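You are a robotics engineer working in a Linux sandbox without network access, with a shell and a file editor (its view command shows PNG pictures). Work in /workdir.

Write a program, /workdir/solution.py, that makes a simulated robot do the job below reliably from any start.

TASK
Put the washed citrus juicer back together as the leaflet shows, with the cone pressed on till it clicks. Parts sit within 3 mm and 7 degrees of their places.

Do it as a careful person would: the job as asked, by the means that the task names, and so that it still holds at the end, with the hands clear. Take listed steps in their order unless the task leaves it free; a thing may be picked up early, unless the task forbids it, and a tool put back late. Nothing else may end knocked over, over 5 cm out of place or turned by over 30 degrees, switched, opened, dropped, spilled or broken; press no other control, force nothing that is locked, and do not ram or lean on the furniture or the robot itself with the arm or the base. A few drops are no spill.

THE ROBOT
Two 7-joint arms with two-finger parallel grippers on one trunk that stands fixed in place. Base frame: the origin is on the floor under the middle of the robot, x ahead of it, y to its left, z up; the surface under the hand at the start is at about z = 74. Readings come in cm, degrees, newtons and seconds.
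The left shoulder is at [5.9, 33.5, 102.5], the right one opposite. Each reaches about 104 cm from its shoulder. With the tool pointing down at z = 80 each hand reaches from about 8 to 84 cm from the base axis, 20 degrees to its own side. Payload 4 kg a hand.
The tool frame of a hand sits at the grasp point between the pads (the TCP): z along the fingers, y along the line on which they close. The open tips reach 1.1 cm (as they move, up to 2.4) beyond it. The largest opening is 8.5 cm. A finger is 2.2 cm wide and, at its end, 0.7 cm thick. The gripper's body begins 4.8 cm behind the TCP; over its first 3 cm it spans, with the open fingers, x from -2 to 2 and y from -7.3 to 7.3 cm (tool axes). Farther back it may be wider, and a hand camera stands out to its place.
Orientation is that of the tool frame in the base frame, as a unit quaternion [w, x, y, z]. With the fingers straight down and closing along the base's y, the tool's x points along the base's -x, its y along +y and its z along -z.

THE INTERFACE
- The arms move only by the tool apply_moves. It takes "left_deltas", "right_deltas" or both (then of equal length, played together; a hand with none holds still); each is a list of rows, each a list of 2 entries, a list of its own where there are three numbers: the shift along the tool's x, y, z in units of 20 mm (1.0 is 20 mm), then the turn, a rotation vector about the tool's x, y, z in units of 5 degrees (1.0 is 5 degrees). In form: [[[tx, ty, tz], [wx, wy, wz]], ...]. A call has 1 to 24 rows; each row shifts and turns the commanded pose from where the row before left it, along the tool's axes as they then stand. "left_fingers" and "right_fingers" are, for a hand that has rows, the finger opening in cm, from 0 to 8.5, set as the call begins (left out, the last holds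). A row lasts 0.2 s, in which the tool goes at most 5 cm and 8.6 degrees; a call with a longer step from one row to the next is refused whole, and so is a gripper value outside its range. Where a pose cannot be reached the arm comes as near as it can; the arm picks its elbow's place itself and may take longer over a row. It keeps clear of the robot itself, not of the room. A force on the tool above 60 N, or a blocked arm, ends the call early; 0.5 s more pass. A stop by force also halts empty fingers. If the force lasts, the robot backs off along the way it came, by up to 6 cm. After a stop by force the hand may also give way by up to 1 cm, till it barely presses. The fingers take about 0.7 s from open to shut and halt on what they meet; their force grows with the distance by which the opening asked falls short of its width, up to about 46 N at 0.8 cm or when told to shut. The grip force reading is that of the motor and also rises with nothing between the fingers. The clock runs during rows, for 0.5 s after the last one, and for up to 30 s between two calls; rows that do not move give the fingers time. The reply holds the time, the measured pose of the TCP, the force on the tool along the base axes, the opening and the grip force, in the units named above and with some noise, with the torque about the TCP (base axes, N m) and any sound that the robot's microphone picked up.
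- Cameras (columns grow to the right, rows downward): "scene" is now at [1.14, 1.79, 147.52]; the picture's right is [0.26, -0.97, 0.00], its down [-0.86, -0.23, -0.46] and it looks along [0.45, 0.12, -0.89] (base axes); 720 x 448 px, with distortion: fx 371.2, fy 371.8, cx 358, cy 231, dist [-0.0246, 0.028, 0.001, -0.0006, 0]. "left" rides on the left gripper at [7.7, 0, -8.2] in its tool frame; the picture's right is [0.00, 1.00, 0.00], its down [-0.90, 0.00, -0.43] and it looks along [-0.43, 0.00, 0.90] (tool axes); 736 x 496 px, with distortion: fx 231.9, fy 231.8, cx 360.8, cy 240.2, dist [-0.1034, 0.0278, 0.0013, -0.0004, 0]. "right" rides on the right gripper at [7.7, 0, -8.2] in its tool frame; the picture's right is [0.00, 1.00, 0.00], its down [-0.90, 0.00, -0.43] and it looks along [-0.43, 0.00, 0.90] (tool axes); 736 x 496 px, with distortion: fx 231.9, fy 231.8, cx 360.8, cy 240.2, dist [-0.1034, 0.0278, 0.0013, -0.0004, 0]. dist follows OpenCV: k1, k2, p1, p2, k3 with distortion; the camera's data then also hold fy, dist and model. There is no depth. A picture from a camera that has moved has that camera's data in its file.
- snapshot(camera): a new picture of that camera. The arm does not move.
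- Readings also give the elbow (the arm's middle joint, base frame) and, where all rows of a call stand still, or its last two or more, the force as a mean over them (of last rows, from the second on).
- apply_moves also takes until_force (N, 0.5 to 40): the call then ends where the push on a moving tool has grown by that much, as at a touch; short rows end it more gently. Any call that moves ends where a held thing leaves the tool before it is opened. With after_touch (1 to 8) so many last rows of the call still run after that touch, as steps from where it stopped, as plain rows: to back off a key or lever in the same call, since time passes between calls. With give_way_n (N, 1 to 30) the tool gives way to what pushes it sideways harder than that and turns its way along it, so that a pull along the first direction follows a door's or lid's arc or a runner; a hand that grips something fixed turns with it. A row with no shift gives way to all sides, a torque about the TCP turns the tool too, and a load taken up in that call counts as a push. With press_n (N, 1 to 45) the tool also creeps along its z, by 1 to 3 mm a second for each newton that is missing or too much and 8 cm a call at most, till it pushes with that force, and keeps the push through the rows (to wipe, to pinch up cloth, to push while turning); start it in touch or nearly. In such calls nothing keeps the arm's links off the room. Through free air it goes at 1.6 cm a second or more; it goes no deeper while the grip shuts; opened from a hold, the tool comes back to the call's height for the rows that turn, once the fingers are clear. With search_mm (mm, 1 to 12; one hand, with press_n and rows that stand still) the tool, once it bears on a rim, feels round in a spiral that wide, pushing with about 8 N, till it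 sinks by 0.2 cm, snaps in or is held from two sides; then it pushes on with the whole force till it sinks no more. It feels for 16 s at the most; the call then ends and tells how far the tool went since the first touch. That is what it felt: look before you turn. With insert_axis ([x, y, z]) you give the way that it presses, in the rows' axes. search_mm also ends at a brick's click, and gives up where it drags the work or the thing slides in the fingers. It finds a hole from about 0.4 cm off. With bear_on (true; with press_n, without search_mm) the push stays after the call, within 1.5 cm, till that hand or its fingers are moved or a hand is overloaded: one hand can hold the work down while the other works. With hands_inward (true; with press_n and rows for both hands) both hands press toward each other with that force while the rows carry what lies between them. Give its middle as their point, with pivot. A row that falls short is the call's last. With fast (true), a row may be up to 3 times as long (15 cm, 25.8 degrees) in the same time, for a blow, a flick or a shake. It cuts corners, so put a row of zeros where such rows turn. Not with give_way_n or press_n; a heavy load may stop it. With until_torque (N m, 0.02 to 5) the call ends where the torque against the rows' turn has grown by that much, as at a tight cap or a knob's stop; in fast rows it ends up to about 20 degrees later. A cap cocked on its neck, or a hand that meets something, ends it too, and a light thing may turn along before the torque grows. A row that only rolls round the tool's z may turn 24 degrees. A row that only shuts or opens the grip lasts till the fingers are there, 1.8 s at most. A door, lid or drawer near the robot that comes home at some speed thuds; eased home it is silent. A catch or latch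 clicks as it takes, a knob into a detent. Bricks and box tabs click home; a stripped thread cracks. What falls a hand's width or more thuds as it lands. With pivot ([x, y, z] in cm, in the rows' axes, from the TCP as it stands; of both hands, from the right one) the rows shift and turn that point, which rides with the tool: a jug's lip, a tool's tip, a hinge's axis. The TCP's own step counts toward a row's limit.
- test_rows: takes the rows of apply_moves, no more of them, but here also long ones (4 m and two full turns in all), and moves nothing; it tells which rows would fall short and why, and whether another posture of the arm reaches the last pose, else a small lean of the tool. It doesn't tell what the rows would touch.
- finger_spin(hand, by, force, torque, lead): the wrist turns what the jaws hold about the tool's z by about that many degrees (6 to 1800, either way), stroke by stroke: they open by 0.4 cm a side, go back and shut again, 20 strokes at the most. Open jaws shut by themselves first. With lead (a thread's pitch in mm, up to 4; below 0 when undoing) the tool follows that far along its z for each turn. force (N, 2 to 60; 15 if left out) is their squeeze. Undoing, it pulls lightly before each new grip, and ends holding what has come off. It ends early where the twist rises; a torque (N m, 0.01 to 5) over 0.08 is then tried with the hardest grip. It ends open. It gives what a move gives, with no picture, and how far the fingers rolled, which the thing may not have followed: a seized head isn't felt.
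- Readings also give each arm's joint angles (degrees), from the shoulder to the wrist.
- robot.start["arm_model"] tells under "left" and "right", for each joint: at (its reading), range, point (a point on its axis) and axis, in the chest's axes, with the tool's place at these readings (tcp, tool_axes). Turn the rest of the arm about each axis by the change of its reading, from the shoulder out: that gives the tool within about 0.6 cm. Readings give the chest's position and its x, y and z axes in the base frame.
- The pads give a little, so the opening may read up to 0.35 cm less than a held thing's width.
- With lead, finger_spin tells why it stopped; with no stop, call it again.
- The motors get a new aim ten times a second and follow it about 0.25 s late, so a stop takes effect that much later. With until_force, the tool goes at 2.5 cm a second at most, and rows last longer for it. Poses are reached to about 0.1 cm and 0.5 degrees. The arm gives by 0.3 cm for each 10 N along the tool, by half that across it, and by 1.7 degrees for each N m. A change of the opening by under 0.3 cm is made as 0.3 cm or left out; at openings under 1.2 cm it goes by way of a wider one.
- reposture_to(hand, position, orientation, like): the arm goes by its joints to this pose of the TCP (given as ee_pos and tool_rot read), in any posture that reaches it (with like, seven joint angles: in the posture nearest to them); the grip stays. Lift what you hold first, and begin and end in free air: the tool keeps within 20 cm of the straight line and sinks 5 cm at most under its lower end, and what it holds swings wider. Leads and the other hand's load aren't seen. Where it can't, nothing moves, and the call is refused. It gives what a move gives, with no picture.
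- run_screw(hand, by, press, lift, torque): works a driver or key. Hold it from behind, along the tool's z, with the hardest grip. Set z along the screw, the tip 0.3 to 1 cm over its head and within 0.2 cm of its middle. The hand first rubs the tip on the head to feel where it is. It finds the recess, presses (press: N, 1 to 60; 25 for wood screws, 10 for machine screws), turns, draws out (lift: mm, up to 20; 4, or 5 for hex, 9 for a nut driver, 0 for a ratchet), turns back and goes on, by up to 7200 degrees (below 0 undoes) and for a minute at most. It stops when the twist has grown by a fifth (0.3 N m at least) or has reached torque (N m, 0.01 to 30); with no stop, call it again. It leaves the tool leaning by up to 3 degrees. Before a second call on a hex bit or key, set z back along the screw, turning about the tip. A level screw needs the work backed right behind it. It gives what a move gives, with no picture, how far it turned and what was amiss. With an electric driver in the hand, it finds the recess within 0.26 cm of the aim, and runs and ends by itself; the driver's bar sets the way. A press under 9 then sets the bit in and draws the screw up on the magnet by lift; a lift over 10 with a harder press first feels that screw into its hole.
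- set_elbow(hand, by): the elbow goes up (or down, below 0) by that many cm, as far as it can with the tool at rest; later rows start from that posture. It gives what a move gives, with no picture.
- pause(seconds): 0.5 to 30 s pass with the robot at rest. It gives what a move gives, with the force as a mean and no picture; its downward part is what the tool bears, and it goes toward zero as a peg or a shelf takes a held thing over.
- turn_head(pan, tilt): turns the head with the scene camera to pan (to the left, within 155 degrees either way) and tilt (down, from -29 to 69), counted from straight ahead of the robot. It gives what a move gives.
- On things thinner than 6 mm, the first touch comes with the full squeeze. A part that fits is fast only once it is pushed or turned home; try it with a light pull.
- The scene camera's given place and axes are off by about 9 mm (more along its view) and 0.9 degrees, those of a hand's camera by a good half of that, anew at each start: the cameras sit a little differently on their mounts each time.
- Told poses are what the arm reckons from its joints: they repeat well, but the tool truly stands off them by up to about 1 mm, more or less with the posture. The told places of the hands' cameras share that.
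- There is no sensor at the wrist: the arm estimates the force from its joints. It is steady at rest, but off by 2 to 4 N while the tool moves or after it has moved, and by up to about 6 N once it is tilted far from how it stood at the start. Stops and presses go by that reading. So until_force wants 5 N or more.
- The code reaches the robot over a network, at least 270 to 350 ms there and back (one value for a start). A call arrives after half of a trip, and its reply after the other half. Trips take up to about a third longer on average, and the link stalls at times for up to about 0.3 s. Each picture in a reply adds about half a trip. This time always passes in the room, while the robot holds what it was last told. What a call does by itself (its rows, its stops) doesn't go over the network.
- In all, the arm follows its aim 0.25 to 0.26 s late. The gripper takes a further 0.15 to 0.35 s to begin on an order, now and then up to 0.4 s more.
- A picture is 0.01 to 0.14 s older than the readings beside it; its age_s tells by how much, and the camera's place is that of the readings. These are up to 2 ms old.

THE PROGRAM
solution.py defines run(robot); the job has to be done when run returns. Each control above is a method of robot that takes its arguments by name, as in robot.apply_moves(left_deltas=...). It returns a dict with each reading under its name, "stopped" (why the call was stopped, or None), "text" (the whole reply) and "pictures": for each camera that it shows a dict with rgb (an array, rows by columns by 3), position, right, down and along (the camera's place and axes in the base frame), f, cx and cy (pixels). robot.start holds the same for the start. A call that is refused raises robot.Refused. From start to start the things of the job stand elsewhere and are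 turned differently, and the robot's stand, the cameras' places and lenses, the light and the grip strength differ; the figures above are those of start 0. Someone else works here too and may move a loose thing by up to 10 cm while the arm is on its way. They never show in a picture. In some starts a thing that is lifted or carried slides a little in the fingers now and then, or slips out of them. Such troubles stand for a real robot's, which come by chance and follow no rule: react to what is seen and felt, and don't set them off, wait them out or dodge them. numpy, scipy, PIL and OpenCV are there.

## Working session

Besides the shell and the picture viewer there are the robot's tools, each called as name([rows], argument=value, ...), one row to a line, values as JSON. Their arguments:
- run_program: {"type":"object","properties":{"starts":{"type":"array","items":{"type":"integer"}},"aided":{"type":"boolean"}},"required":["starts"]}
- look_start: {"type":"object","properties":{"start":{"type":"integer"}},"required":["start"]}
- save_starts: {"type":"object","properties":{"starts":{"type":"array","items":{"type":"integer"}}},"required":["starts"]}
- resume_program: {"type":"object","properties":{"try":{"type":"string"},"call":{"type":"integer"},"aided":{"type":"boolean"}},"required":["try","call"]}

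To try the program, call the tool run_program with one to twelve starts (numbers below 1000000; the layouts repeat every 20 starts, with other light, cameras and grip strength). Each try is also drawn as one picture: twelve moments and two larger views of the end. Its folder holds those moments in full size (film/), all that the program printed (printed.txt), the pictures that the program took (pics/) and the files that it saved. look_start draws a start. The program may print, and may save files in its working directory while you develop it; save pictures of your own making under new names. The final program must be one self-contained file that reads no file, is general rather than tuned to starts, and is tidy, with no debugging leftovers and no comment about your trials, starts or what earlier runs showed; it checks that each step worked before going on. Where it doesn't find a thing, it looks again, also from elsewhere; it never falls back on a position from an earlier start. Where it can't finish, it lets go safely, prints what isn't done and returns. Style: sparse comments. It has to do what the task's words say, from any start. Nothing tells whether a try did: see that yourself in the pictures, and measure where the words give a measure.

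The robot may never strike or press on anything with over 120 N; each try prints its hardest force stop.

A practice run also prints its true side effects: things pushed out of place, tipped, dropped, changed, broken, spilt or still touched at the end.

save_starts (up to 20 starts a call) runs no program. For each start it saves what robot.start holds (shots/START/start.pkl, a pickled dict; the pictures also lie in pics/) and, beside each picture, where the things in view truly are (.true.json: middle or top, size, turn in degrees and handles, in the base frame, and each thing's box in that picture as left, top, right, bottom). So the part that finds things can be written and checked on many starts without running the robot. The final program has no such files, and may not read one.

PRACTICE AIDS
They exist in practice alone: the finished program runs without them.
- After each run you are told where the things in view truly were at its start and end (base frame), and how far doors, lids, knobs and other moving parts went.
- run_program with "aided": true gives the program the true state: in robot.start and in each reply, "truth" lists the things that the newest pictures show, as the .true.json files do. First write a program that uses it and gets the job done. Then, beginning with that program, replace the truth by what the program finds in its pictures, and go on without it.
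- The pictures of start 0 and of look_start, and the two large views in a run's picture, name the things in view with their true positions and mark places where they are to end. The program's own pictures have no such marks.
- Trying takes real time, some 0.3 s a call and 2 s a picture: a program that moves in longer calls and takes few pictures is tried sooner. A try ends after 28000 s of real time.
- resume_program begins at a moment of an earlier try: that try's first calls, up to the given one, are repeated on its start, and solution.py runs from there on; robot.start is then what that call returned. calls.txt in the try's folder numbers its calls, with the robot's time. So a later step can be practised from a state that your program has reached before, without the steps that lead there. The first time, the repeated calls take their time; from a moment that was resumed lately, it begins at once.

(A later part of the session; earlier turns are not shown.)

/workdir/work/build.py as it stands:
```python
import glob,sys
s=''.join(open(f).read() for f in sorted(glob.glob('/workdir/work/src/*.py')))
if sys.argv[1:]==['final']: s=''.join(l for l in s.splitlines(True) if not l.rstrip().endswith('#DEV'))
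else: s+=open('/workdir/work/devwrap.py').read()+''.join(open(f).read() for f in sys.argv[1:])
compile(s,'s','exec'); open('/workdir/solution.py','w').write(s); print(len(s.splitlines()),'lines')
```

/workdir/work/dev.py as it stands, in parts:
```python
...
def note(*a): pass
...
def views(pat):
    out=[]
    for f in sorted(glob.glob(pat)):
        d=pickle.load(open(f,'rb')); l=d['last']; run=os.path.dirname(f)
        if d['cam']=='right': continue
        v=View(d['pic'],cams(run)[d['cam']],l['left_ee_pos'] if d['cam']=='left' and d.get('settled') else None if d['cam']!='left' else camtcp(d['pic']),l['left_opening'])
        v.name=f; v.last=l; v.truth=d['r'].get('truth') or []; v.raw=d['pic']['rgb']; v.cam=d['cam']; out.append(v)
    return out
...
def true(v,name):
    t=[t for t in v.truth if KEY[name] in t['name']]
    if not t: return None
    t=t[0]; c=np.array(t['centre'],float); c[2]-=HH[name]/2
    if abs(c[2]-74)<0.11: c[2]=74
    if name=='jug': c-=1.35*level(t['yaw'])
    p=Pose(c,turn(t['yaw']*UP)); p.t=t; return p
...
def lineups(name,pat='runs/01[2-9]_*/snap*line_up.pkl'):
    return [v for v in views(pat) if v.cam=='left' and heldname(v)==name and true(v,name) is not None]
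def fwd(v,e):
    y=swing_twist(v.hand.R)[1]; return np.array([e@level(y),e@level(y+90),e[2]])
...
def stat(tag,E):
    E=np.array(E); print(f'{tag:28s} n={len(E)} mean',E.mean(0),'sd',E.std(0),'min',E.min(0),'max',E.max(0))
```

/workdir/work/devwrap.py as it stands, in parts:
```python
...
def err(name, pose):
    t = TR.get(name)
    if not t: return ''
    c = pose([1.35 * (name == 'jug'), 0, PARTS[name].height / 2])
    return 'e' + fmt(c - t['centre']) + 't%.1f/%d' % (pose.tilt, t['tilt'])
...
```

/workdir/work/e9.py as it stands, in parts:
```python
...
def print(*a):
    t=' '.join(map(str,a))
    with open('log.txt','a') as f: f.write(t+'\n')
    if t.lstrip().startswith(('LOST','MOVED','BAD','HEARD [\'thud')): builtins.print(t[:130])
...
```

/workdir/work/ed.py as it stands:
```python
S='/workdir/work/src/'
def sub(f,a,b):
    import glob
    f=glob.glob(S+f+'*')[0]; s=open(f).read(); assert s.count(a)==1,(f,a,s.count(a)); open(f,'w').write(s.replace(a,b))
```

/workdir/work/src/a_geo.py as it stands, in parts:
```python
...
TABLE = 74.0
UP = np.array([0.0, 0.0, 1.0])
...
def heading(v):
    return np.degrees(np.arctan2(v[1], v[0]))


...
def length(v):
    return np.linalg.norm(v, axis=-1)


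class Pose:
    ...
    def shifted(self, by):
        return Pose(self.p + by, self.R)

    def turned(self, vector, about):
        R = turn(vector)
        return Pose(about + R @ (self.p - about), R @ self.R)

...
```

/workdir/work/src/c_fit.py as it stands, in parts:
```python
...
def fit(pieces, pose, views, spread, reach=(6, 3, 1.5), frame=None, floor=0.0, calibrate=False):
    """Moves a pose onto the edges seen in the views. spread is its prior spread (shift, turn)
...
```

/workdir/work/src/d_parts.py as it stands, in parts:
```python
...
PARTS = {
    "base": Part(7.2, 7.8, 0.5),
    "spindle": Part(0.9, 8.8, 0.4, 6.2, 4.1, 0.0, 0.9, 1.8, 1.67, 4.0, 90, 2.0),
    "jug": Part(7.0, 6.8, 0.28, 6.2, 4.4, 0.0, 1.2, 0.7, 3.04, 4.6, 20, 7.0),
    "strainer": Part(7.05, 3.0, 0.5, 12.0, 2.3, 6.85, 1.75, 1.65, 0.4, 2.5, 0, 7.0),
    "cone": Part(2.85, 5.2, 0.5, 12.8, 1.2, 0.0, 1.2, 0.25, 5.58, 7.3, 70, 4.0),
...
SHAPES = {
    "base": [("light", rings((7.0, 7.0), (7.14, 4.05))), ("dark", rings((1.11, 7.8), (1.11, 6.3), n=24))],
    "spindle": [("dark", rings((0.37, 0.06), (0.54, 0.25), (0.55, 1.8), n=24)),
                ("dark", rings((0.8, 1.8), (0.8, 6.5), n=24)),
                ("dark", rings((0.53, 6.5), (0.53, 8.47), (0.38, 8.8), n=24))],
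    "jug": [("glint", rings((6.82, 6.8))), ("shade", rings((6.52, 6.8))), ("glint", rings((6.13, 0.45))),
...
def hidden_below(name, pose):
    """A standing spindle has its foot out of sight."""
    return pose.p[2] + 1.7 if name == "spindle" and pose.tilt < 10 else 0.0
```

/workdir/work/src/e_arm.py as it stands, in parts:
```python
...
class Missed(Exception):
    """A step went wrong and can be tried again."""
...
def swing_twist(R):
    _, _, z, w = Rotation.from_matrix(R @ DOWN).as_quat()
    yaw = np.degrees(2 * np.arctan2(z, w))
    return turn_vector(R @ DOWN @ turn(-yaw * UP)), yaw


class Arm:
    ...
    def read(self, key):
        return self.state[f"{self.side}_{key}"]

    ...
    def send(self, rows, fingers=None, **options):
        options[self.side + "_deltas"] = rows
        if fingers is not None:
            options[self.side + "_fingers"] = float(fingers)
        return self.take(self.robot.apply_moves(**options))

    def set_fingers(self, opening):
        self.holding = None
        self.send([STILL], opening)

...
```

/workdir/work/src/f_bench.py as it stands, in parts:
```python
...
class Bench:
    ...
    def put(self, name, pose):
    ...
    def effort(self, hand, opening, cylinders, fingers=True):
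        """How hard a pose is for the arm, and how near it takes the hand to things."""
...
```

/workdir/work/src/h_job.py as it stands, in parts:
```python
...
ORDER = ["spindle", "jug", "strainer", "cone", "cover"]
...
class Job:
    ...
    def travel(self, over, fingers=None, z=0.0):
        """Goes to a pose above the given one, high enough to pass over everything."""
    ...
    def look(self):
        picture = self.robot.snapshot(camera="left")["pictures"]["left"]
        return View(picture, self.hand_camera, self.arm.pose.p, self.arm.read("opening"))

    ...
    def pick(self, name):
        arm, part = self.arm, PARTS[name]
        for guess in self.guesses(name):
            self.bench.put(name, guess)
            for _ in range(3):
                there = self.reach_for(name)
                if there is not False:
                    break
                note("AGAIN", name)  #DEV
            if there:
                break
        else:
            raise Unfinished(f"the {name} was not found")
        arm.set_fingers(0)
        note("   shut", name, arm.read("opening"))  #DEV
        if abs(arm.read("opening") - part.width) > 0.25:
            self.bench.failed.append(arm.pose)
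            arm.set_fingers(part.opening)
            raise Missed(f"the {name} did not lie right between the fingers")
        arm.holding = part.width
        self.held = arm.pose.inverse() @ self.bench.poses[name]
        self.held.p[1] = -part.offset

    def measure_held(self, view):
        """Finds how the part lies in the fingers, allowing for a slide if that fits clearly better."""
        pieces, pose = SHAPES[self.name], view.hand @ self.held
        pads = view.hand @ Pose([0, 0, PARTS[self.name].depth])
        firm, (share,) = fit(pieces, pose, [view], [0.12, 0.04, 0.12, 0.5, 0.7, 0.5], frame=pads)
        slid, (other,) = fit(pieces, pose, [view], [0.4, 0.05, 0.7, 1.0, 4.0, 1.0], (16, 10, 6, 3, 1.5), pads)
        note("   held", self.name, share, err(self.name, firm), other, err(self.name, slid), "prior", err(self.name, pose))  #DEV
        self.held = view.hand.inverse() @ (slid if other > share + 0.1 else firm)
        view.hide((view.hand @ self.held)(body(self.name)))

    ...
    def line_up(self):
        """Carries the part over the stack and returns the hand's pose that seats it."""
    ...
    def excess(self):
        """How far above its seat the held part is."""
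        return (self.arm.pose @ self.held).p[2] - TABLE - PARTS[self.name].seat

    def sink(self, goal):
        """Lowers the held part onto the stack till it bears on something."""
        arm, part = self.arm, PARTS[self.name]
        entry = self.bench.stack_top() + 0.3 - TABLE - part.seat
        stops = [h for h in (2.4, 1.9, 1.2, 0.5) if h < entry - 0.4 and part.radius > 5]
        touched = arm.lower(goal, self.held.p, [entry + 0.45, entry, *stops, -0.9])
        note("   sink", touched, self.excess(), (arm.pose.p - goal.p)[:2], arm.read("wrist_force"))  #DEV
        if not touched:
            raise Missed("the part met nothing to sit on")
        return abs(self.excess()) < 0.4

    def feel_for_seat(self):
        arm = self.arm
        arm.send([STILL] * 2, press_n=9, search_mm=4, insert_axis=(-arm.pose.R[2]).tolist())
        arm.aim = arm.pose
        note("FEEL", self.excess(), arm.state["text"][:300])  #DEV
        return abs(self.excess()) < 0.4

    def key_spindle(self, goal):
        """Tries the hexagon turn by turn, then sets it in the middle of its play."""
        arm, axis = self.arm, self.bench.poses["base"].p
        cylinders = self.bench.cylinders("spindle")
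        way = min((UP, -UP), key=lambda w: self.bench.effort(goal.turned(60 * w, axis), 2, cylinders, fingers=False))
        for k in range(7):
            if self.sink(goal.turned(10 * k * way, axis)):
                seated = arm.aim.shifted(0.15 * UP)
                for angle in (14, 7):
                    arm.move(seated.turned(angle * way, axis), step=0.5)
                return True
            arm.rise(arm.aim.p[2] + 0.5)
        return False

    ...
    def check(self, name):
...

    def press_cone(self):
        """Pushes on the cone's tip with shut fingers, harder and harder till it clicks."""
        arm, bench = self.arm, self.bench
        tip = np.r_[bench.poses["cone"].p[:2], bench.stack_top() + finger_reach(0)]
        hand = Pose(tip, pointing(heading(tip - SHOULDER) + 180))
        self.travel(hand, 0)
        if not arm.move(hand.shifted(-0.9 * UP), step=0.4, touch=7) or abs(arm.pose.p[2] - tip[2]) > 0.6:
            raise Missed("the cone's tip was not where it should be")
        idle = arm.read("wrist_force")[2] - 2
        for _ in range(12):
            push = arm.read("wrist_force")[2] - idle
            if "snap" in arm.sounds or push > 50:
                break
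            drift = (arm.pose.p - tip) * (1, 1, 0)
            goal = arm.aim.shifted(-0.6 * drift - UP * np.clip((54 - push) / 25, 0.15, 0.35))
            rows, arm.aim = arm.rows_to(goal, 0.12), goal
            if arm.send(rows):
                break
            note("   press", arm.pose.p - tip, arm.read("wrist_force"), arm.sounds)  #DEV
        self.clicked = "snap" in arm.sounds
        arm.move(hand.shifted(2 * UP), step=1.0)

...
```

```bash
cd /workdir; cat work/x1.py; cat work/dev.py work/res.py work/lg.sh; ls runs | tail -30; nproc
```

```text
def run(robot):
    SPY[:] = [Spy(robot)]; job = Job(SPY[0]); arm = job.arm
    job.survey(); job.name = 'spindle'; job.pick('spindle')
    for off, d, ang in ((0, 0, 0), (0, 0, 30), (0.15, 180, 45), (0.15, 90, 15), (0.4, 0, 25)):
        goal = job.line_up(); axis = job.bench.poses['base'].p
        hexerr = TR['spindle']['yaw'] + wrap(swing_twist(goal.R)[1] - swing_twist(arm.pose.R)[1]) - TR['base']['yaw']
        goal = goal.turned(UP * ((-hexerr + 30) % 60 - 30 - ang), axis)
        goal = goal.shifted(off * level(swing_twist(goal.R)[1] + d))
        b0 = np.r_[TR['base']['centre'][:2], TR['base']['yaw']]; t0 = arm.state['t']
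        job.sink(goal); y0 = swing_twist(arm.pose.R)[1]; out = ['%.2f M%.2f' % (job.excess(), arm.read('moment')[2])]
        def tw(deg, n, **kw):
            arm.send([[[0, 0, 0], (arm.pose.R[2] * deg / n / 5).tolist()]] * n, insert_axis=(-arm.pose.R[2]).tolist(), pivot=job.held.p.tolist(), **kw); arm.aim = arm.pose
            out.append('| %.2f y%.0f M%.2f %s' % (job.excess(), wrap(swing_twist(arm.pose.R)[1] - y0), arm.read('moment')[2], str(arm.state['stopped'])[:75]))
        tw(72, 24, press_n=9, until_torque=0.15)
        tw(-7, 4, press_n=12)
        job.look()
        note('xp', off, d, ang, *out, 'base', np.r_[TR['base']['centre'][:2], TR['base']['yaw']] - b0, 'hex', (TR['spindle']['yaw'] - TR['base']['yaw'] + 30) % 60 - 30)
    job.add('spindle')
    for name in ORDER[1:]:
        job.name = name; job.pick(name)
        try:
          for off, d in ((0.3, 0), (0.3, 200), (0.5, 100)):
            goal = job.line_up(); goal = goal.shifted(off * level(swing_twist(goal.R)[1] + d))
            b0 = np.array(TR['base']['centre'][:2]) if 'base' in TR else 0; t0 = arm.state['t']
            ok = job.sink(goal); e = job.excess()
            if not ok: job.feel_for_seat()
            job.look()
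            note('xp', name, off, d, e, job.excess(), 'F', arm.read('wrist_force'), 'base', np.array(TR['base']['centre'][:2]) - b0 if 'base' in TR else '?', 'tilt', TR[name]['tilt'], 'dt', arm.state['t'] - t0, str(arm.state['stopped'])[25:110])
        except Missed as m: note('xp missed', repr(m))
        job.add(name)
    job.withdraw()
import sys,glob,pickle,json,os
def note(*a): pass
for f in sorted(glob.glob('/workdir/work/src/*.py')): exec(compile(open(f).read(),f,'exec'))
np.set_printoptions(precision=2,suppress=True,linewidth=170)
KEY=dict(base='motor',spindle='drive',jug='juice jug',strainer='strainer',cone='cone',cover='dust cover',holder='holder')
def qm(q): return Rotation.from_quat([q[1],q[2],q[3],q[0]]).as_matrix()
_c={}
def cams(run):
    if run not in _c:
        d={}
        for c in ('left','scene'):
            j=json.load(open(f'{run}/pics/000_{c}.json')); j['rgb']=cv2.imread(f'{run}/pics/000_{c}.png')[...,::-1]
            d[c]=Camera(j)
        if os.path.exists(run+'/mount.npy'): d['left'].mount[:]=np.load(run+'/mount.npy')
        _c[run]=d
    return _c[run]
def camtcp(pic): return (Pose(pic['position'],np.array([pic[k] for k in ('right','down','along')]).T)@LENS.inverse()).p
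def views(pat):
    out=[]
    for f in sorted(glob.glob(pat)):
        d=pickle.load(open(f,'rb')); l=d['last']; run=os.path.dirname(f)
        if d['cam']=='right': continue
        v=View(d['pic'],cams(run)[d['cam']],l['left_ee_pos'] if d['cam']=='left' and d.get('settled') else None if d['cam']!='left' else camtcp(d['pic']),l['left_opening'])
        v.name=f; v.last=l; v.truth=d['r'].get('truth') or []; v.raw=d['pic']['rgb']; v.cam=d['cam']; out.append(v)
    return out
HH=dict(base=7.8,spindle=8.8,jug=6.8,strainer=3.0,cone=5.2,cover=7.7,holder=2.0)
def true(v,name):
    t=[t for t in v.truth if KEY[name] in t['name']]
    if not t: return None
    t=t[0]; c=np.array(t['centre'],float); c[2]-=HH[name]/2
    if abs(c[2]-74)<0.11: c[2]=74
    if name=='jug': c-=1.35*level(t['yaw'])
    p=Pose(c,turn(t['yaw']*UP)); p.t=t; return p
def draw(v,items,size=460,g=0.7,box=None,mask=False,label=''):
    im=(255*(np.asarray(v.raw)/255)**g).astype(np.uint8)[...,::-1].copy()
    if mask: im[v.hidden>0]=im[v.hidden>0]//2+np.array([0,60,0],np.uint8)
    P=[]
    for pieces,pose in items:
        for ch,pts in pieces: P.append(outline(v,pose,pts,70)[1])
    if box is None:
        al=np.clip(np.vstack(P),0,[735,495]); c=(al.max(0)+al.min(0))/2; h=(al.max(0)-al.min(0)).max()/2+10
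    else: c=np.array(box[:2],float); h=box[2]
    s=size/(2*h); M=np.array([[s,0,size/2-s*c[0]],[0,s,size/2-s*c[1]]])
    im=cv2.warpAffine(im,M,(size,size),flags=cv2.INTER_CUBIC)
    cols=[(0,255,0),(255,0,0),(0,0,255),(255,255,0),(255,0,255),(0,255,255)]
    for k,uv in enumerate(P):
        for u in uv@M[:,:2].T+M[:,2]:
            if abs(u).max()<3000: cv2.circle(im,tuple(np.round(u*16).astype(int)),14,cols[k%6],-1,cv2.LINE_AA,4)
    cv2.putText(im,(v.name.split('/')[-2][-7:]+' '+v.name.split('/')[-1][5:-4]+' '+label),(4,14),0,0.45,(0,255,255),1)
    return im
def tile(ims,cols,out):
    H=max(i.shape[0] for i in ims); W=max(i.shape[1] for i in ims)
    M=np.zeros((H*((len(ims)+cols-1)//cols),W*cols,3),np.uint8)
    for k,i in enumerate(ims): M[k//cols*H:k//cols*H+i.shape[0],k%cols*W:k%cols*W+i.shape[1]]=i
    cv2.imwrite(out,M)
RUNS=[r for r in sorted(glob.glob('/workdir/runs/01[01]_start*')) if not r.endswith(('t1','t10'))]
def heldname(v):
    o=v.last['left_opening']
    for n in ORDER:
        if abs(o-PARTS[n].width)<0.15: return n
def lineups(name,pat='runs/01[2-9]_*/snap*line_up.pkl'):
    return [v for v in views(pat) if v.cam=='left' and heldname(v)==name and true(v,name) is not None]
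def fwd(v,e):
    y=swing_twist(v.hand.R)[1]; return np.array([e@level(y),e@level(y+90),e[2]])
def mid(name,p): return p([0,0,PARTS[name].height/2])
def stat(tag,E):
    E=np.array(E); print(f'{tag:28s} n={len(E)} mean',E.mean(0),'sd',E.std(0),'min',E.min(0),'max',E.max(0))
# end state from the last aided snapshot of each run
import sys,glob,pickle,numpy as np
KEY=dict(base='motor',spindle='drive',jug='juice jug',strainer='strainer',cone='cone',cover='dust cover')
Z=dict(spindle=84.6,jug=83.6,strainer=87.5,cone=89.3,cover=91.2)
for run in sorted(sum((glob.glob('/workdir/runs/'+p) for p in sys.argv[1:]),[]),key=lambda r:(r.split('/')[-1][:3],int(r.split('start')[-1]))):
    T={}
    for f in sorted(glob.glob(run+'/snap*'),key=lambda f:int(f.split('snap_')[1].split('_')[0]))[-3:]:
        for t in pickle.load(open(f,'rb'))['r'].get('truth') or []:
            for n,w in KEY.items():
                if w in t['name']: T[n]=t
    o=[]
    for n in Z:
        if n not in T or 'base' not in T: o.append(n[:3]+' ?'); continue
        c=np.array(T[n]['centre'])-np.r_[T['base']['centre'][:2],Z[n]]
        if n=='jug': c[:2]-=1.35*np.array([np.cos(np.radians(T[n]['yaw'])),np.sin(np.radians(T[n]['yaw']))])
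        o.append('%s %.2f%s%s'%(n[:3],np.hypot(*c[:2]),' dz%.1f'%c[2] if abs(c[2])>.05 else '',' t%d'%T[n]['tilt'] if T[n]['tilt'] else '')+(' hex%+d'%((T[n]['yaw']-T['base']['yaw']+30)%60-30) if n=='spindle' else ''))
    L=open(run+'/log.txt').read()
    print(run.split('/')[-1],' | '.join(o),'snap' if 'heard snap' in L else 'NOSNAP')
#!/bin/bash
# lg.sh run pattern
grep -E "$2" /workdir/runs/$1/log.txt | cut -c1-${3:-170} | sed 's/^\( *[0-9]*\) *[0-9.]* */\1 /'
010_start2
010_start3
010_start4
011_start10
011_start5
011_start6
011_start7
011_start8
011_start9
012_start0
013_start1
013_start10
013_start2
013_start6
013_start7
013_start8
014_start11
014_start12
014_start13
014_start14
014_start15
014_start16
014_start17
014_start18
014_start19
014_start3
014_start4
014_start9
015_start17
016_start13
2
```

View /workdir/start0/pics/000_scene.png

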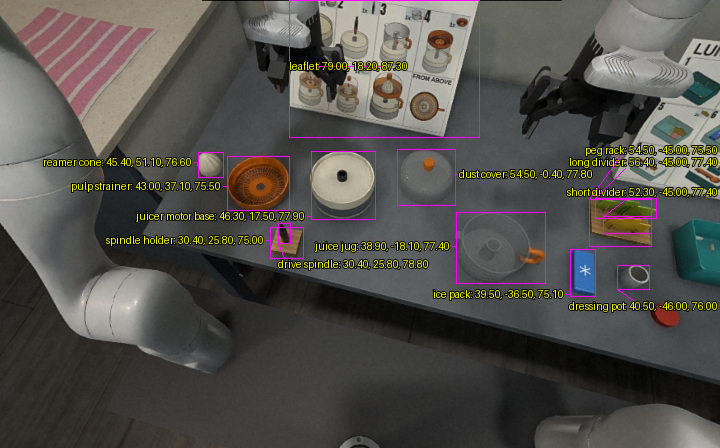

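```bash
cd /workdir; python work/res.py '012*' '013*' '014*'; for r in runs/014_*; do echo $r; grep -E "held cover|stack strainer|sink|check cover" $r/log.txt | tail -4 | cut -c11-175; done 2>/dev/null | head -40
```

```text
012_start0 spi 0.00 hex+0 | jug 0.06 | str 0.10 | con 0.00 | cov 0.10 snap
013_start1 spi 0.00 hex+1 | jug 0.05 | str 0.10 | con 0.00 | cov 0.10 snap
013_start2 spi 0.00 hex+0 | jug 0.06 | str 0.10 | con 0.00 | cov 0.14 snap
013_start6 spi 0.00 hex+2 | jug 0.13 | str 0.32 | con 0.10 | cov 0.32 snap
013_start7 spi 0.00 hex+0 | jug 0.05 | str 0.10 | con 0.00 | cov 0.14 snap
013_start8 spi 0.00 hex+1 | jug 0.11 | str 0.22 | con 0.00 | cov 0.32 snap
013_start10 spi 0.00 hex+0 | jug 0.17 | str 0.00 | con 0.00 | cov 0.10 snap
014_start3 spi 0.00 hex-1 | jug 0.05 | str 0.10 | con 0.00 | cov 0.22 snap
014_start4 spi 0.00 hex+0 | jug 0.05 | str 0.14 | con 0.00 | cov 0.20 snap
014_start9 spi 0.10 hex+0 | jug 0.11 | str 0.14 | con 0.10 | cov 0.22 snap
014_start11 spi 0.00 hex-2 | jug 0.06 | str 0.10 | con 0.00 | cov 0.20 snap
014_start12 spi 0.00 hex+0 | jug 0.07 | str 0.00 | con 0.00 | cov 0.10 snap
014_start13 spi 0.00 hex-1 | jug 0.06 | str 0.10 | con 0.00 | cov 0.10 snap
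014_start14 spi 0.00 hex+0 | jug 0.11 | str 0.10 | con 0.00 | cov 0.10 snap
014_start15 spi 0.00 hex+0 | jug 0.05 | str 0.00 | con 0.00 | cov 0.00 snap
014_start16 spi 0.00 hex-3 | jug 0.07 | str 0.14 | con 0.00 | cov 0.22 snap
014_start17 spi 0.00 hex+0 | jug 0.11 | str 0.00 | con 0.00 | cov 0.10 snap
014_start18 spi 0.00 hex+0 | jug 0.11 | str 0.10 | con 0.00 | cov 0.10 snap
014_start19 spi 4.56 dz-3.4 t85 hex+13 | jug 27.76 dz-6.2 | str 34.61 dz-12.0 | con 23.91 dz-12.7 | cov 20.63 dz-13.4 NOSNAP
runs/014_start11
   held cover 0.65 e[-0.01 0.05 -0.07]t0.5/2 0.66 e[0.05 0.05 0.13]t3.0/2 prior e[-0.01 -0.03 -0.06]t0.3/2
   stack strainer 1.00 e[0.07 0.09 0.01]t0.0/0 shift [0.02 0.01 0.01]
   sink True 0.08 [0.07 0.01] [-0.70 -0.70 1.50]
check cover 0.74 [0.10 0.02 0.03] e[-0.05 0.10 0.08]t0.3/0
runs/014_start12
   held cover 0.71 e[-0.15 0.08 -0.00]t0.2/1 0.56 e[-0.38 0.25 -0.18]t2.8/1 prior e[-0.12 -0.03 0.11]t0.1/1
   stack strainer 1.00 e[-0.11 -0.01 0.02]t0.0/0 shift [-0.00 0.19 0.02]
   sink True 0.03 [0.05 -0.07] [-1.80 -0.30 1.00]
check cover 0.67 [0.03 -0.08 0.01] e[-0.11 0.12 0.06]t0.3/0
runs/014_start13
   held cover 0.60 e[0.03 -0.02 -0.00]t0.9/0 0.65 e[0.04 -0.03 0.02]t1.4/0 prior e[0.00 -0.06 0.07]t0.2/0
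   stack strainer 0.97 e[-0.05 0.09 -0.01]t0.0/0 shift [-0.09 0.08 -0.01]
   sink True 0.04 [-0.02 -0.07] [-0.90 -0.70 -0.30]
check cover 0.75 [0.01 -0.02 0.03] e[0.03 0.06 0.08]t0.4/0
runs/014_start14
   held cover 0.82 e[0.03 0.14 -0.11]t0.5/1 0.59 e[-0.20 0.35 -0.31]t3.7/1 prior e[0.00 0.08 0.03]t0.2/1
   stack strainer 0.97 e[0.03 0.11 0.01]t0.0/0 shift [-0.06 0.05 0.01]
   sink True -0.04 [0.01 -0.01] [0.20 -1.40 1.50]
check cover 0.75 [-0.03 -0.02 0.03] e[-0.04 0.09 0.08]t0.5/0
runs/014_start15
   held cover 0.75 e[0.00 0.04 -0.02]t0.3/1 0.66 e[0.09 -0.09 0.34]t2.2/1 prior e[-0.02 -0.01 0.00]t0.1/1
   stack strainer 0.98 e[0.02 0.07 0.02]t0.0/0 shift [-0.00 0.01 0.02]
   sink True 0.04 [0.03 0.02] [-0.30 0.90 0.20]
check cover 0.61 [0.02 0.02 0.02] e[-0.00 -0.01 0.07]t0.6/0
runs/014_start16
   held cover 0.64 e[-0.01 0.11 -0.00]t0.7/1 0.61 e[-0.00 0.11 0.01]t0.9/1 prior e[-0.07 0.09 -0.11]t0.1/1
   stack strainer 0.99 e[-0.02 -0.10 0.02]t0.0/0 shift [-0.07 -0.00 0.02]
   sink True -0.02 [0.00 0.01] [-0.30 0.90 -0.90]
check cover 0.69 [0.05 -0.08 0.03] e[0.01 0.02 0.08]t0.3/0
runs/014_start17
   held cover 0.52 e[0.01 0.09 0.03]t0.5/1 0.59 e[0.05 0.10 0.11]t1.7/1 prior e[0.03 0.04 0.07]t0.1/1
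   stack strainer 0.99 e[-0.07 0.02 0.02]t0.0/0 shift [-0.00 0.04 0.02]
   sink True 0.03 [0.06 -0.04] [-0.50 0.80 0.20]
check cover 0.61 [0.14 -0.03 0.03] e[-0.06 -0.01 0.08]t0.4/0
runs/014_start18
   held cover 0.71 e[-0.06 0.12 -0.17]t0.4/1 0.75 e[-0.51 0.26 -0.98]t0.8/1 prior e[0.02 0.07 -0.09]t0.3/1
   stack strainer 0.97 e[-0.08 0.04 -0.00]t0.0/0 shift [-0.04 0.02 -0.00]
   sink True -0.16 [-0.09 0.01] [0.90 1.00 -0.10]
check cover 0.65 [0.05 -0.03 0.01] e[-0.05 0.02 0.06]t0.4/0
```

```bash
cd /workdir; cat > work/t20.py <<'E'
exec(open('/workdir/work/dev.py').read())
V=[v for v in views('runs/01[2-4]_*/snap*check.pkl')]
R={}
for v in V:
    T={n:true(v,n) for n in PARTS}
    if T['base'] is None: continue
    on=[n for n in ORDER if T[n] is not None and length((T[n].p-T['base'].p)[:2])<1 and T[n].p[2]>79]
    if not on: continue
    name=on[-1]
    if name=='spindle': continue
    est={}
    for n in on:
        seat=Pose([*T['base'].p[:2]+np.random.randn(2)*0.08,TABLE+PARTS[n].seat],T[n].R if n=='jug' else None)
        fl=TABLE+PARTS['strainer'].seat+0.4 if n=='spindle' and name=='strainer' else hidden_below(n,seat)
        p,(s,)=fit(SHAPES[n],seat,[v],[0.3,0.3,0.03,0,0,4*(n=='jug')],floor=fl)
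        R.setdefault((name,n),[]).append(np.r_[fwd(v,p.p-T[n].p)[:2],s]); est[n]=p
    ref='spindle' if name in('jug','strainer') else 'cone'
    for n in on:
        if n!=ref and n!='spindle': R.setdefault((name,n+'-'+ref),[]).append(np.r_[fwd(v,(est[n].p-est[ref].p)-(T[n].p-T['base'].p))[:2],0])
for k in sorted(R): stat(' '.join(k),R[k])
E
python work/t20.py
```

```text
cone cone                    n=18 mean [0.03 0.   0.78] sd [0.05 0.05 0.04] min [-0.05 -0.13  0.68] max [0.16 0.05 0.84]
cone jug                     n=18 mean [ 0.02 -0.04  0.35] sd [0.11 0.12 0.04] min [-0.22 -0.31  0.27] max [0.22 0.28 0.44]
cone jug-cone                n=18 mean [ 0.   -0.03  0.  ] sd [0.11 0.1  0.  ] min [-0.35 -0.23  0.  ] max [0.15 0.22 0.  ]
cone spindle                 n=18 mean [-0.02  0.01  0.04] sd [0.11 0.13 0.03] min [-0.17 -0.24  0.  ] max [0.23 0.27 0.11]
cone strainer                n=18 mean [0.02 0.02 0.47] sd [0.05 0.06 0.03] min [-0.07 -0.11  0.42] max [0.13 0.12 0.51]
cone strainer-cone           n=18 mean [0.   0.03 0.  ] sd [0.06 0.06 0.  ] min [-0.09 -0.05  0.  ] max [0.12 0.17 0.  ]
cover cone                   n=18 mean [-0.02 -0.03  0.52] sd [0.05 0.06 0.09] min [-0.14 -0.18  0.36] max [0.06 0.09 0.72]
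cover cover                  n=18 mean [ 0.07 -0.02  0.67] sd [0.05 0.05 0.07] min [-0.   -0.12  0.53] max [0.17 0.08 0.78]
cover cover-cone             n=18 mean [0.09 0.01 0.  ] sd [0.06 0.06 0.  ] min [-0.02 -0.13  0.  ] max [0.22 0.11 0.  ]
cover jug                    n=18 mean [-0.09  0.02  0.37] sd [0.18 0.09 0.04] min [-0.38 -0.16  0.31] max [0.22 0.19 0.42]
cover jug-cone               n=18 mean [-0.07  0.06  0.  ] sd [0.2 0.1 0. ] min [-0.42 -0.19  0.  ] max [0.25 0.28 0.  ]
cover spindle                n=18 mean [0.02 0.03 0.01] sd [0.08 0.11 0.03] min [-0.12 -0.13  0.  ] max [0.21 0.32 0.12]
cover strainer               n=18 mean [ 0.02 -0.01  0.5 ] sd [0.03 0.06 0.02] min [-0.04 -0.19  0.46] max [0.09 0.09 0.53]
cover strainer-cone          n=18 mean [0.04 0.03 0.  ] sd [0.05 0.05 0.  ] min [-0.04 -0.04  0.  ] max [0.13 0.12 0.  ]
jug jug                      n=18 mean [ 0.05 -0.01  0.53] sd [0.05 0.06 0.05] min [-0.03 -0.08  0.38] max [0.13 0.15 0.59]
jug jug-spindle              n=18 mean [0.02 0.   0.  ] sd [0.05 0.04 0.  ] min [-0.07 -0.08  0.  ] max [0.12 0.08 0.  ]
jug spindle                  n=18 mean [ 0.03 -0.02  0.69] sd [0.05 0.05 0.06] min [-0.07 -0.11  0.57] max [0.12 0.08 0.78]
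strainer jug                 n=18 mean [ 0.1  -0.01  0.37] sd [0.16 0.17 0.04] min [-0.25 -0.33  0.26] max [0.32 0.28 0.43]
strainer jug-spindle         n=18 mean [0.03 0.02 0.  ] sd [0.18 0.19 0.  ] min [-0.45 -0.4   0.  ] max [0.25 0.29 0.  ]
strainer spindle             n=18 mean [ 0.06 -0.03  0.9 ] sd [0.05 0.05 0.07] min [-0.06 -0.1   0.76] max [0.15 0.07 1.  ]
strainer strainer            n=18 mean [ 0.06 -0.01  0.81] sd [0.06 0.05 0.05] min [-0.06 -0.12  0.69] max [0.21 0.1  0.86]
strainer strainer-spindle    n=18 mean [-0.01  0.02  0.  ] sd [0.04 0.04 0.  ] min [-0.07 -0.09  0.  ] max [0.09 0.06 0.  ]
```

```bash
cd /workdir; cat > /tmp/e1.py <<'E'
exec(open('/workdir/work/ed.py').read())
import re
s=open(S+'h_job.py').read()
a=s.index('    def key_spindle'); b=s.index('    def press_cone')
s=s[:a]+'''    def twist(self, angle, **options):
        """Turns the held part about the vertical while pressing it down."""
        arm, count = self.arm, int(abs(angle) / 3) + 2
        up = arm.pose.R[2]
        arm.send([[[0, 0, 0], (up * angle / count / 5).tolist()]] * count,
                 insert_axis=(-up).tolist(), pivot=self.held.p.tolist(), **options)
        arm.aim = arm.pose
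        note("   twist", angle, self.excess(), swing_twist(arm.pose.R)[1], str(arm.state["stopped"])[:40])  #DEV

    def key_spindle(self):
        """Turns the hexagon till it drops in and bears, then back to the middle of its play."""
        cylinders, axis = self.bench.cylinders("spindle"), self.bench.poses["base"].p
        way = min((1, -1), key=lambda w: self.bench.effort(self.arm.aim.turned(66 * w * UP, axis), 2, cylinders, False))
        self.twist(66 * way, press_n=9, until_torque=0.15)
        self.twist(-5 * way, press_n=12)

    def seated(self):
        if abs(self.excess()) > 0.35:
            self.measure_held(self.look())
        return abs(self.excess()) < 0.4

    def place(self, name):
        arm = self.arm
        self.sink(self.line_up())
        if name == "spindle":
            self.key_spindle()
        if not self.seated() and name != "strainer":
            self.feel_for_seat()
            if name == "spindle":
                self.key_spindle()
        if not self.seated():
            raise Missed(f"the {name} did not go down to its seat")
        pose = self.bench.seat(name, heading((arm.pose @ self.held).R[:, 0]))
        arm.set_fingers(PARTS[name].width + 1.4)
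        self.bench.put(name, pose)

    def check(self, name):
        """Looks whether the part sits level and on the spindle's axis."""
        bench = self.bench
        self.travel(self.arm.aim)
        view = self.look()
        pose, share = self.settle(name, view)
        centre = "cone" if "cone" in bench.stacked else "spindle"
        if centre in bench.stacked and name != "cone":
            axis, seen = self.settle(centre, view)
            if seen > 0.3:
                bench.put(centre, axis)
        bench.put(name, pose)
        off = length((pose.p - bench.poses["base"].p)[:2])
        note("check" if share > PARTS[name].proof and off < 0.25 else "CHECK", name, share, off, err(name, pose))  #DEV
        if share < PARTS[name].proof or off > (0.25 if name in ("jug", "strainer") else 0.4):
            raise Missed(f"the {name} does not sit right")
        bench.stacked.append(name)

    def settle(self, name, view):
        seat = self.bench.poses[name]
        pose, (share,) = fit(SHAPES[name], seat, [view], [0.3, 0.3, 0, 0, 0, 4 * (name == "jug")],
                             floor=hidden_below(name, seat))
        return pose, share

'''+s[b:]
open(S+'h_job.py','w').write(s)
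sub('h','''            raise Missed("the part met nothing to sit on")
        return abs(self.excess()) < 0.4
''','''            raise Missed("the part met nothing to sit on")
''')
sub('h','''arm.state["text"][:300])  #DEV
        return abs(self.excess()) < 0.4
''','''str(arm.state["stopped"])[25:90])  #DEV
''')
sub('h','''        slid, (other,) = fit(pieces, pose, [view], [0.4, 0.05, 0.7, 1.0, 4.0, 1.0], (16, 10, 6, 3, 1.5), pads)
''','''        slides = [fit(pieces, pose.shifted(-drop * UP), [view], [0.4, 0.05, 0.7, 1.0, 4.0, 1.0], (16, 10, 6, 3, 1.5), pads)
                  for drop in (0, 1, 2)]
        slid, (other,) = max(slides, key=lambda slide: slide[1])
''')
sub('h','''        self.held.p[1] = -part.offset
''','''        self.held.p[1] -= self.held(part.pinch * UP)[1] + part.offset
''')
sub('h','''        self.travel(hand, 0)
''','''        self.travel(hand, 0)
        arm.sounds = ""
''')
E
python /tmp/e1.py
cat > work/t21.py <<'E'
exec(open('/workdir/work/dev.py').read())
# held-fit multi-start against true pose shifted up by a slide
for name in ORDER:
    out={}
    for v in lineups(name):
        T=true(v,name)
        if T.t['tilt']>2: continue
        if name=='jug': pass
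        else: T=Pose(T.p)
        pads=v.hand@Pose([0,0,PARTS[name].depth]); P=SHAPES[name]
        for slide in (0,0.7,1.5,2.2):
            pose=T.shifted(slide*UP+np.r_[np.random.randn(2)*0.04,0])
            firm,(share,)=fit(P,pose,[v],[0.12,0.04,0.12,0.5,0.7,0.5],frame=pads)
            sl=[fit(P,pose.shifted(-d*UP),[v],[0.4,0.05,0.7,1,4,1],(16,10,6,3,1.5),pads) for d in (0,1,2)]
            for tag,(slid,(other,)) in (('one',sl[0]),('multi',max(sl,key=lambda s:s[1]))):
                p=slid if other>share+0.1 else firm
                out.setdefault((slide,tag),[]).append([length((p.p-T.p)[:2]),abs(p.p[2]-T.p[2])])
    for k,E in out.items():
        E=np.array(E); print(name,k,len(E),'xy med %.2f max %.2f  z med %.2f max %.2f  bad %d'%(np.median(E[:,0]),E[:,0].max(),np.median(E[:,1]),E[:,1].max(),((E[:,0]>.3)|(E[:,1]>.35)).sum()))
E
time python work/t21.py
```

```text
spindle (0, 'one') 40 xy med 0.09 max 0.23  z med 0.03 max 0.17  bad 0
spindle (0, 'multi') 40 xy med 0.09 max 0.23  z med 0.03 max 0.17  bad 0
spindle (0.7, 'one') 40 xy med 0.15 max 0.59  z med 0.09 max 0.72  bad 13
spindle (0.7, 'multi') 40 xy med 0.11 max 0.42  z med 0.08 max 0.50  bad 1
spindle (1.5, 'one') 40 xy med 0.54 max 1.04  z med 0.77 max 1.81  bad 40
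spindle (1.5, 'multi') 40 xy med 0.10 max 0.66  z med 0.08 max 0.50  bad 3
spindle (2.2, 'one') 40 xy med 0.38 max 1.14  z med 1.58 max 2.28  bad 40
spindle (2.2, 'multi') 40 xy med 0.12 max 0.71  z med 0.09 max 0.49  bad 3
jug (0, 'one') 22 xy med 0.06 max 0.22  z med 0.03 max 0.08  bad 0
jug (0, 'multi') 22 xy med 0.06 max 0.22  z med 0.03 max 0.08  bad 0
jug (0.7, 'one') 22 xy med 0.07 max 0.23  z med 0.03 max 0.44  bad 1
jug (0.7, 'multi') 22 xy med 0.07 max 0.23  z med 0.03 max 0.44  bad 1
jug (1.5, 'one') 22 xy med 0.07 max 0.23  z med 1.45 max 1.66  bad 20
jug (1.5, 'multi') 22 xy med 0.06 max 0.23  z med 0.03 max 0.08  bad 0
jug (2.2, 'one') 22 xy med 0.07 max 0.16  z med 2.17 max 2.30  bad 22
jug (2.2, 'multi') 22 xy med 0.06 max 0.22  z med 0.03 max 0.08  bad 0
strainer (0, 'one') 24 xy med 0.07 max 0.16  z med 0.02 max 0.10  bad 0
strainer (0, 'multi') 24 xy med 0.07 max 0.16  z med 0.02 max 0.10  bad 0
strainer (0.7, 'one') 24 xy med 0.07 max 0.16  z med 0.05 max 0.13  bad 0
strainer (0.7, 'multi') 24 xy med 0.07 max 0.16  z med 0.07 max 0.14  bad 0
strainer (1.5, 'one') 24 xy med 0.08 max 0.16  z med 0.03 max 2.27  bad 2
strainer (1.5, 'multi') 24 xy med 0.07 max 0.16  z med 0.03 max 0.13  bad 0
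strainer (2.2, 'one') 24 xy med 0.07 max 0.12  z med 2.34 max 2.67  bad 24
strainer (2.2, 'multi') 24 xy med 0.07 max 0.15  z med 0.03 max 0.14  bad 0
cone (0, 'one') 21 xy med 0.04 max 0.11  z med 0.02 max 0.10  bad 0
cone (0, 'multi') 21 xy med 0.05 max 0.11  z med 0.02 max 0.10  bad 0
cone (0.7, 'one') 21 xy med 0.11 max 0.56  z med 0.03 max 0.67  bad 3
cone (0.7, 'multi') 21 xy med 0.11 max 0.56  z med 0.03 max 0.62  bad 3
cone (1.5, 'one') 21 xy med 0.75 max 1.14  z med 1.51 max 2.06  bad 21
cone (1.5, 'multi') 21 xy med 0.11 max 0.82  z med 0.04 max 1.95  bad 4
cone (2.2, 'one') 21 xy med 0.08 max 0.88  z med 2.19 max 3.13  bad 21
cone (2.2, 'multi') 21 xy med 0.11 max 0.82  z med 0.03 max 1.93  bad 3
cover (0, 'one') 22 xy med 0.14 max 0.27  z med 0.03 max 0.18  bad 0
cover (0, 'multi') 22 xy med 0.14 max 0.33  z med 0.03 max 0.18  bad 1
cover (0.7, 'one') 22 xy med 0.11 max 0.58  z med 0.12 max 0.95  bad 4
cover (0.7, 'multi') 22 xy med 0.11 max 0.58  z med 0.12 max 0.95  bad 4
cover (1.5, 'one') 22 xy med 0.16 max 0.41  z med 0.07 max 1.52  bad 3
cover (1.5, 'multi') 22 xy med 0.16 max 0.58  z med 0.05 max 0.95  bad 2
cover (2.2, 'one') 22 xy med 0.16 max 0.53  z med 0.66 max 2.37  bad 14
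cover (2.2, 'multi') 22 xy med 0.16 max 0.41  z med 0.06 max 0.34  bad 3
real	1m19.217s
user	1m18.274s
sys	0m0.952s
```

```bash
cd /workdir; cat > work/t21.py <<'E'
exec(open('/workdir/work/dev.py').read())
np.random.seed(1)
for name in ORDER:
    out={}
    for v in lineups(name)[::2 if name=='spindle' else 1]:
        T=true(v,name)
        if T.t['tilt']>2: continue
        if name!='jug': T=Pose(T.p)
        pads=v.hand@Pose([0,0,PARTS[name].depth]); P=SHAPES[name]
        for slide in (0,0.4,0.9,1.5,2.1):
            pose=T.turned(v.hand.R[:,1]*np.random.uniform(-4,4)*(slide>0),pads.p).shifted(slide*UP+np.r_[np.random.randn(2)*0.04,0]+v.hand.R[:,0]*np.random.randn()*0.15*(slide>0))
            firm,(share,)=fit(P,pose,[v],[0.12,0.04,0.12,0.5,0.7,0.5],frame=pads)
            for tag,D,sp,re in (('a',(0,1,2),[0.4,0.05,0.7,1,4,1],(16,10,6,3,1.5)),('b',(0,.6,1.2,1.8,2.4),[0.3,0.05,0.4,0.7,3,0.7],(12,6,3,1.5))):
                sl=[fit(P,pose.shifted(-d*UP),[v],sp,re,pads) for d in D]
                slid,(other,)=max(sl,key=lambda s:s[1])
                p=slid if other>share+0.1 else firm
                out.setdefault((slide>0,tag),[]).append([length((p.p-T.p)[:2]),abs(p.p[2]-T.p[2])])
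    for k,E in out.items():
        E=np.array(E); print(name,k,len(E),'xy med %.2f max %.2f  z med %.2f max %.2f  bad %d'%(np.median(E[:,0]),E[:,0].max(),np.median(E[:,1]),E[:,1].max(),((E[:,0]>.3)|(E[:,1]>.35)).sum()))
E
time python work/t21.py
```

```text
spindle (False, 'a') 20 xy med 0.09 max 0.28  z med 0.03 max 0.14  bad 0
spindle (False, 'b') 20 xy med 0.09 max 0.29  z med 0.03 max 0.14  bad 0
spindle (True, 'a') 80 xy med 0.11 max 0.71  z med 0.07 max 0.63  bad 7
spindle (True, 'b') 80 xy med 0.10 max 0.71  z med 0.07 max 0.63  bad 6
jug (False, 'a') 22 xy med 0.06 max 0.22  z med 0.03 max 0.08  bad 0
jug (False, 'b') 22 xy med 0.06 max 0.22  z med 0.03 max 0.08  bad 0
jug (True, 'a') 88 xy med 0.06 max 0.23  z med 0.03 max 0.08  bad 0
jug (True, 'b') 88 xy med 0.06 max 0.23  z med 0.03 max 0.08  bad 0
strainer (False, 'a') 24 xy med 0.08 max 0.15  z med 0.02 max 0.10  bad 0
strainer (False, 'b') 24 xy med 0.08 max 0.15  z med 0.02 max 0.10  bad 0
strainer (True, 'a') 96 xy med 0.07 max 0.16  z med 0.02 max 0.20  bad 0
strainer (True, 'b') 96 xy med 0.07 max 0.16  z med 0.03 max 0.20  bad 0
cone (False, 'a') 21 xy med 0.06 max 0.11  z med 0.02 max 0.10  bad 0
cone (False, 'b') 21 xy med 0.06 max 0.11  z med 0.02 max 0.10  bad 0
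cone (True, 'a') 84 xy med 0.11 max 0.61  z med 0.04 max 0.25  bad 14
cone (True, 'b') 84 xy med 0.10 max 0.57  z med 0.03 max 0.38  bad 6
cover (False, 'a') 22 xy med 0.14 max 0.32  z med 0.04 max 0.18  bad 1
cover (False, 'b') 22 xy med 0.13 max 0.26  z med 0.04 max 0.35  bad 0
cover (True, 'a') 88 xy med 0.16 max 0.79  z med 0.08 max 0.96  bad 12
cover (True, 'b') 88 xy med 0.17 max 0.57  z med 0.08 max 0.95  bad 12
real	2m42.262s
user	2m41.446s
sys	0m0.944s
```

```bash
cd /workdir; cat > /tmp/e2.py <<'E'
exec(open('/workdir/work/ed.py').read())
sub('h','''        slides = [fit(pieces, pose.shifted(-drop * UP), [view], [0.4, 0.05, 0.7, 1.0, 4.0, 1.0], (16, 10, 6, 3, 1.5), pads)
                  for drop in (0, 1, 2)]
''','''        slides = [fit(pieces, pose.shifted(-drop * UP), [view], [0.3, 0.05, 0.4, 0.7, 3.0, 0.7], (12, 6, 3, 1.5), pads)
                  for drop in (0, 0.6, 1.2, 1.8, 2.4)]
''')
E
python /tmp/e2.py; grep -n "def key_spindle" -A8 work/src/h_job.py | head -12; python work/build.py
```

```text
257:    def key_spindle(self):
258-        """Turns the hexagon till it drops in and bears, then back to the middle of its play."""
259-        cylinders, axis = self.bench.cylinders("spindle"), self.bench.poses["base"].p
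260-        way = min((1, -1), key=lambda w: self.bench.effort(self.arm.aim.turned(66 * w * UP, axis), 2, cylinders, False))
261-        self.twist(66 * way, press_n=9, until_torque=0.15)
262-        self.twist(-5 * way, press_n=12)
263-
264-    def seated(self):
265-        if abs(self.excess()) > 0.35:
1084 lines
```

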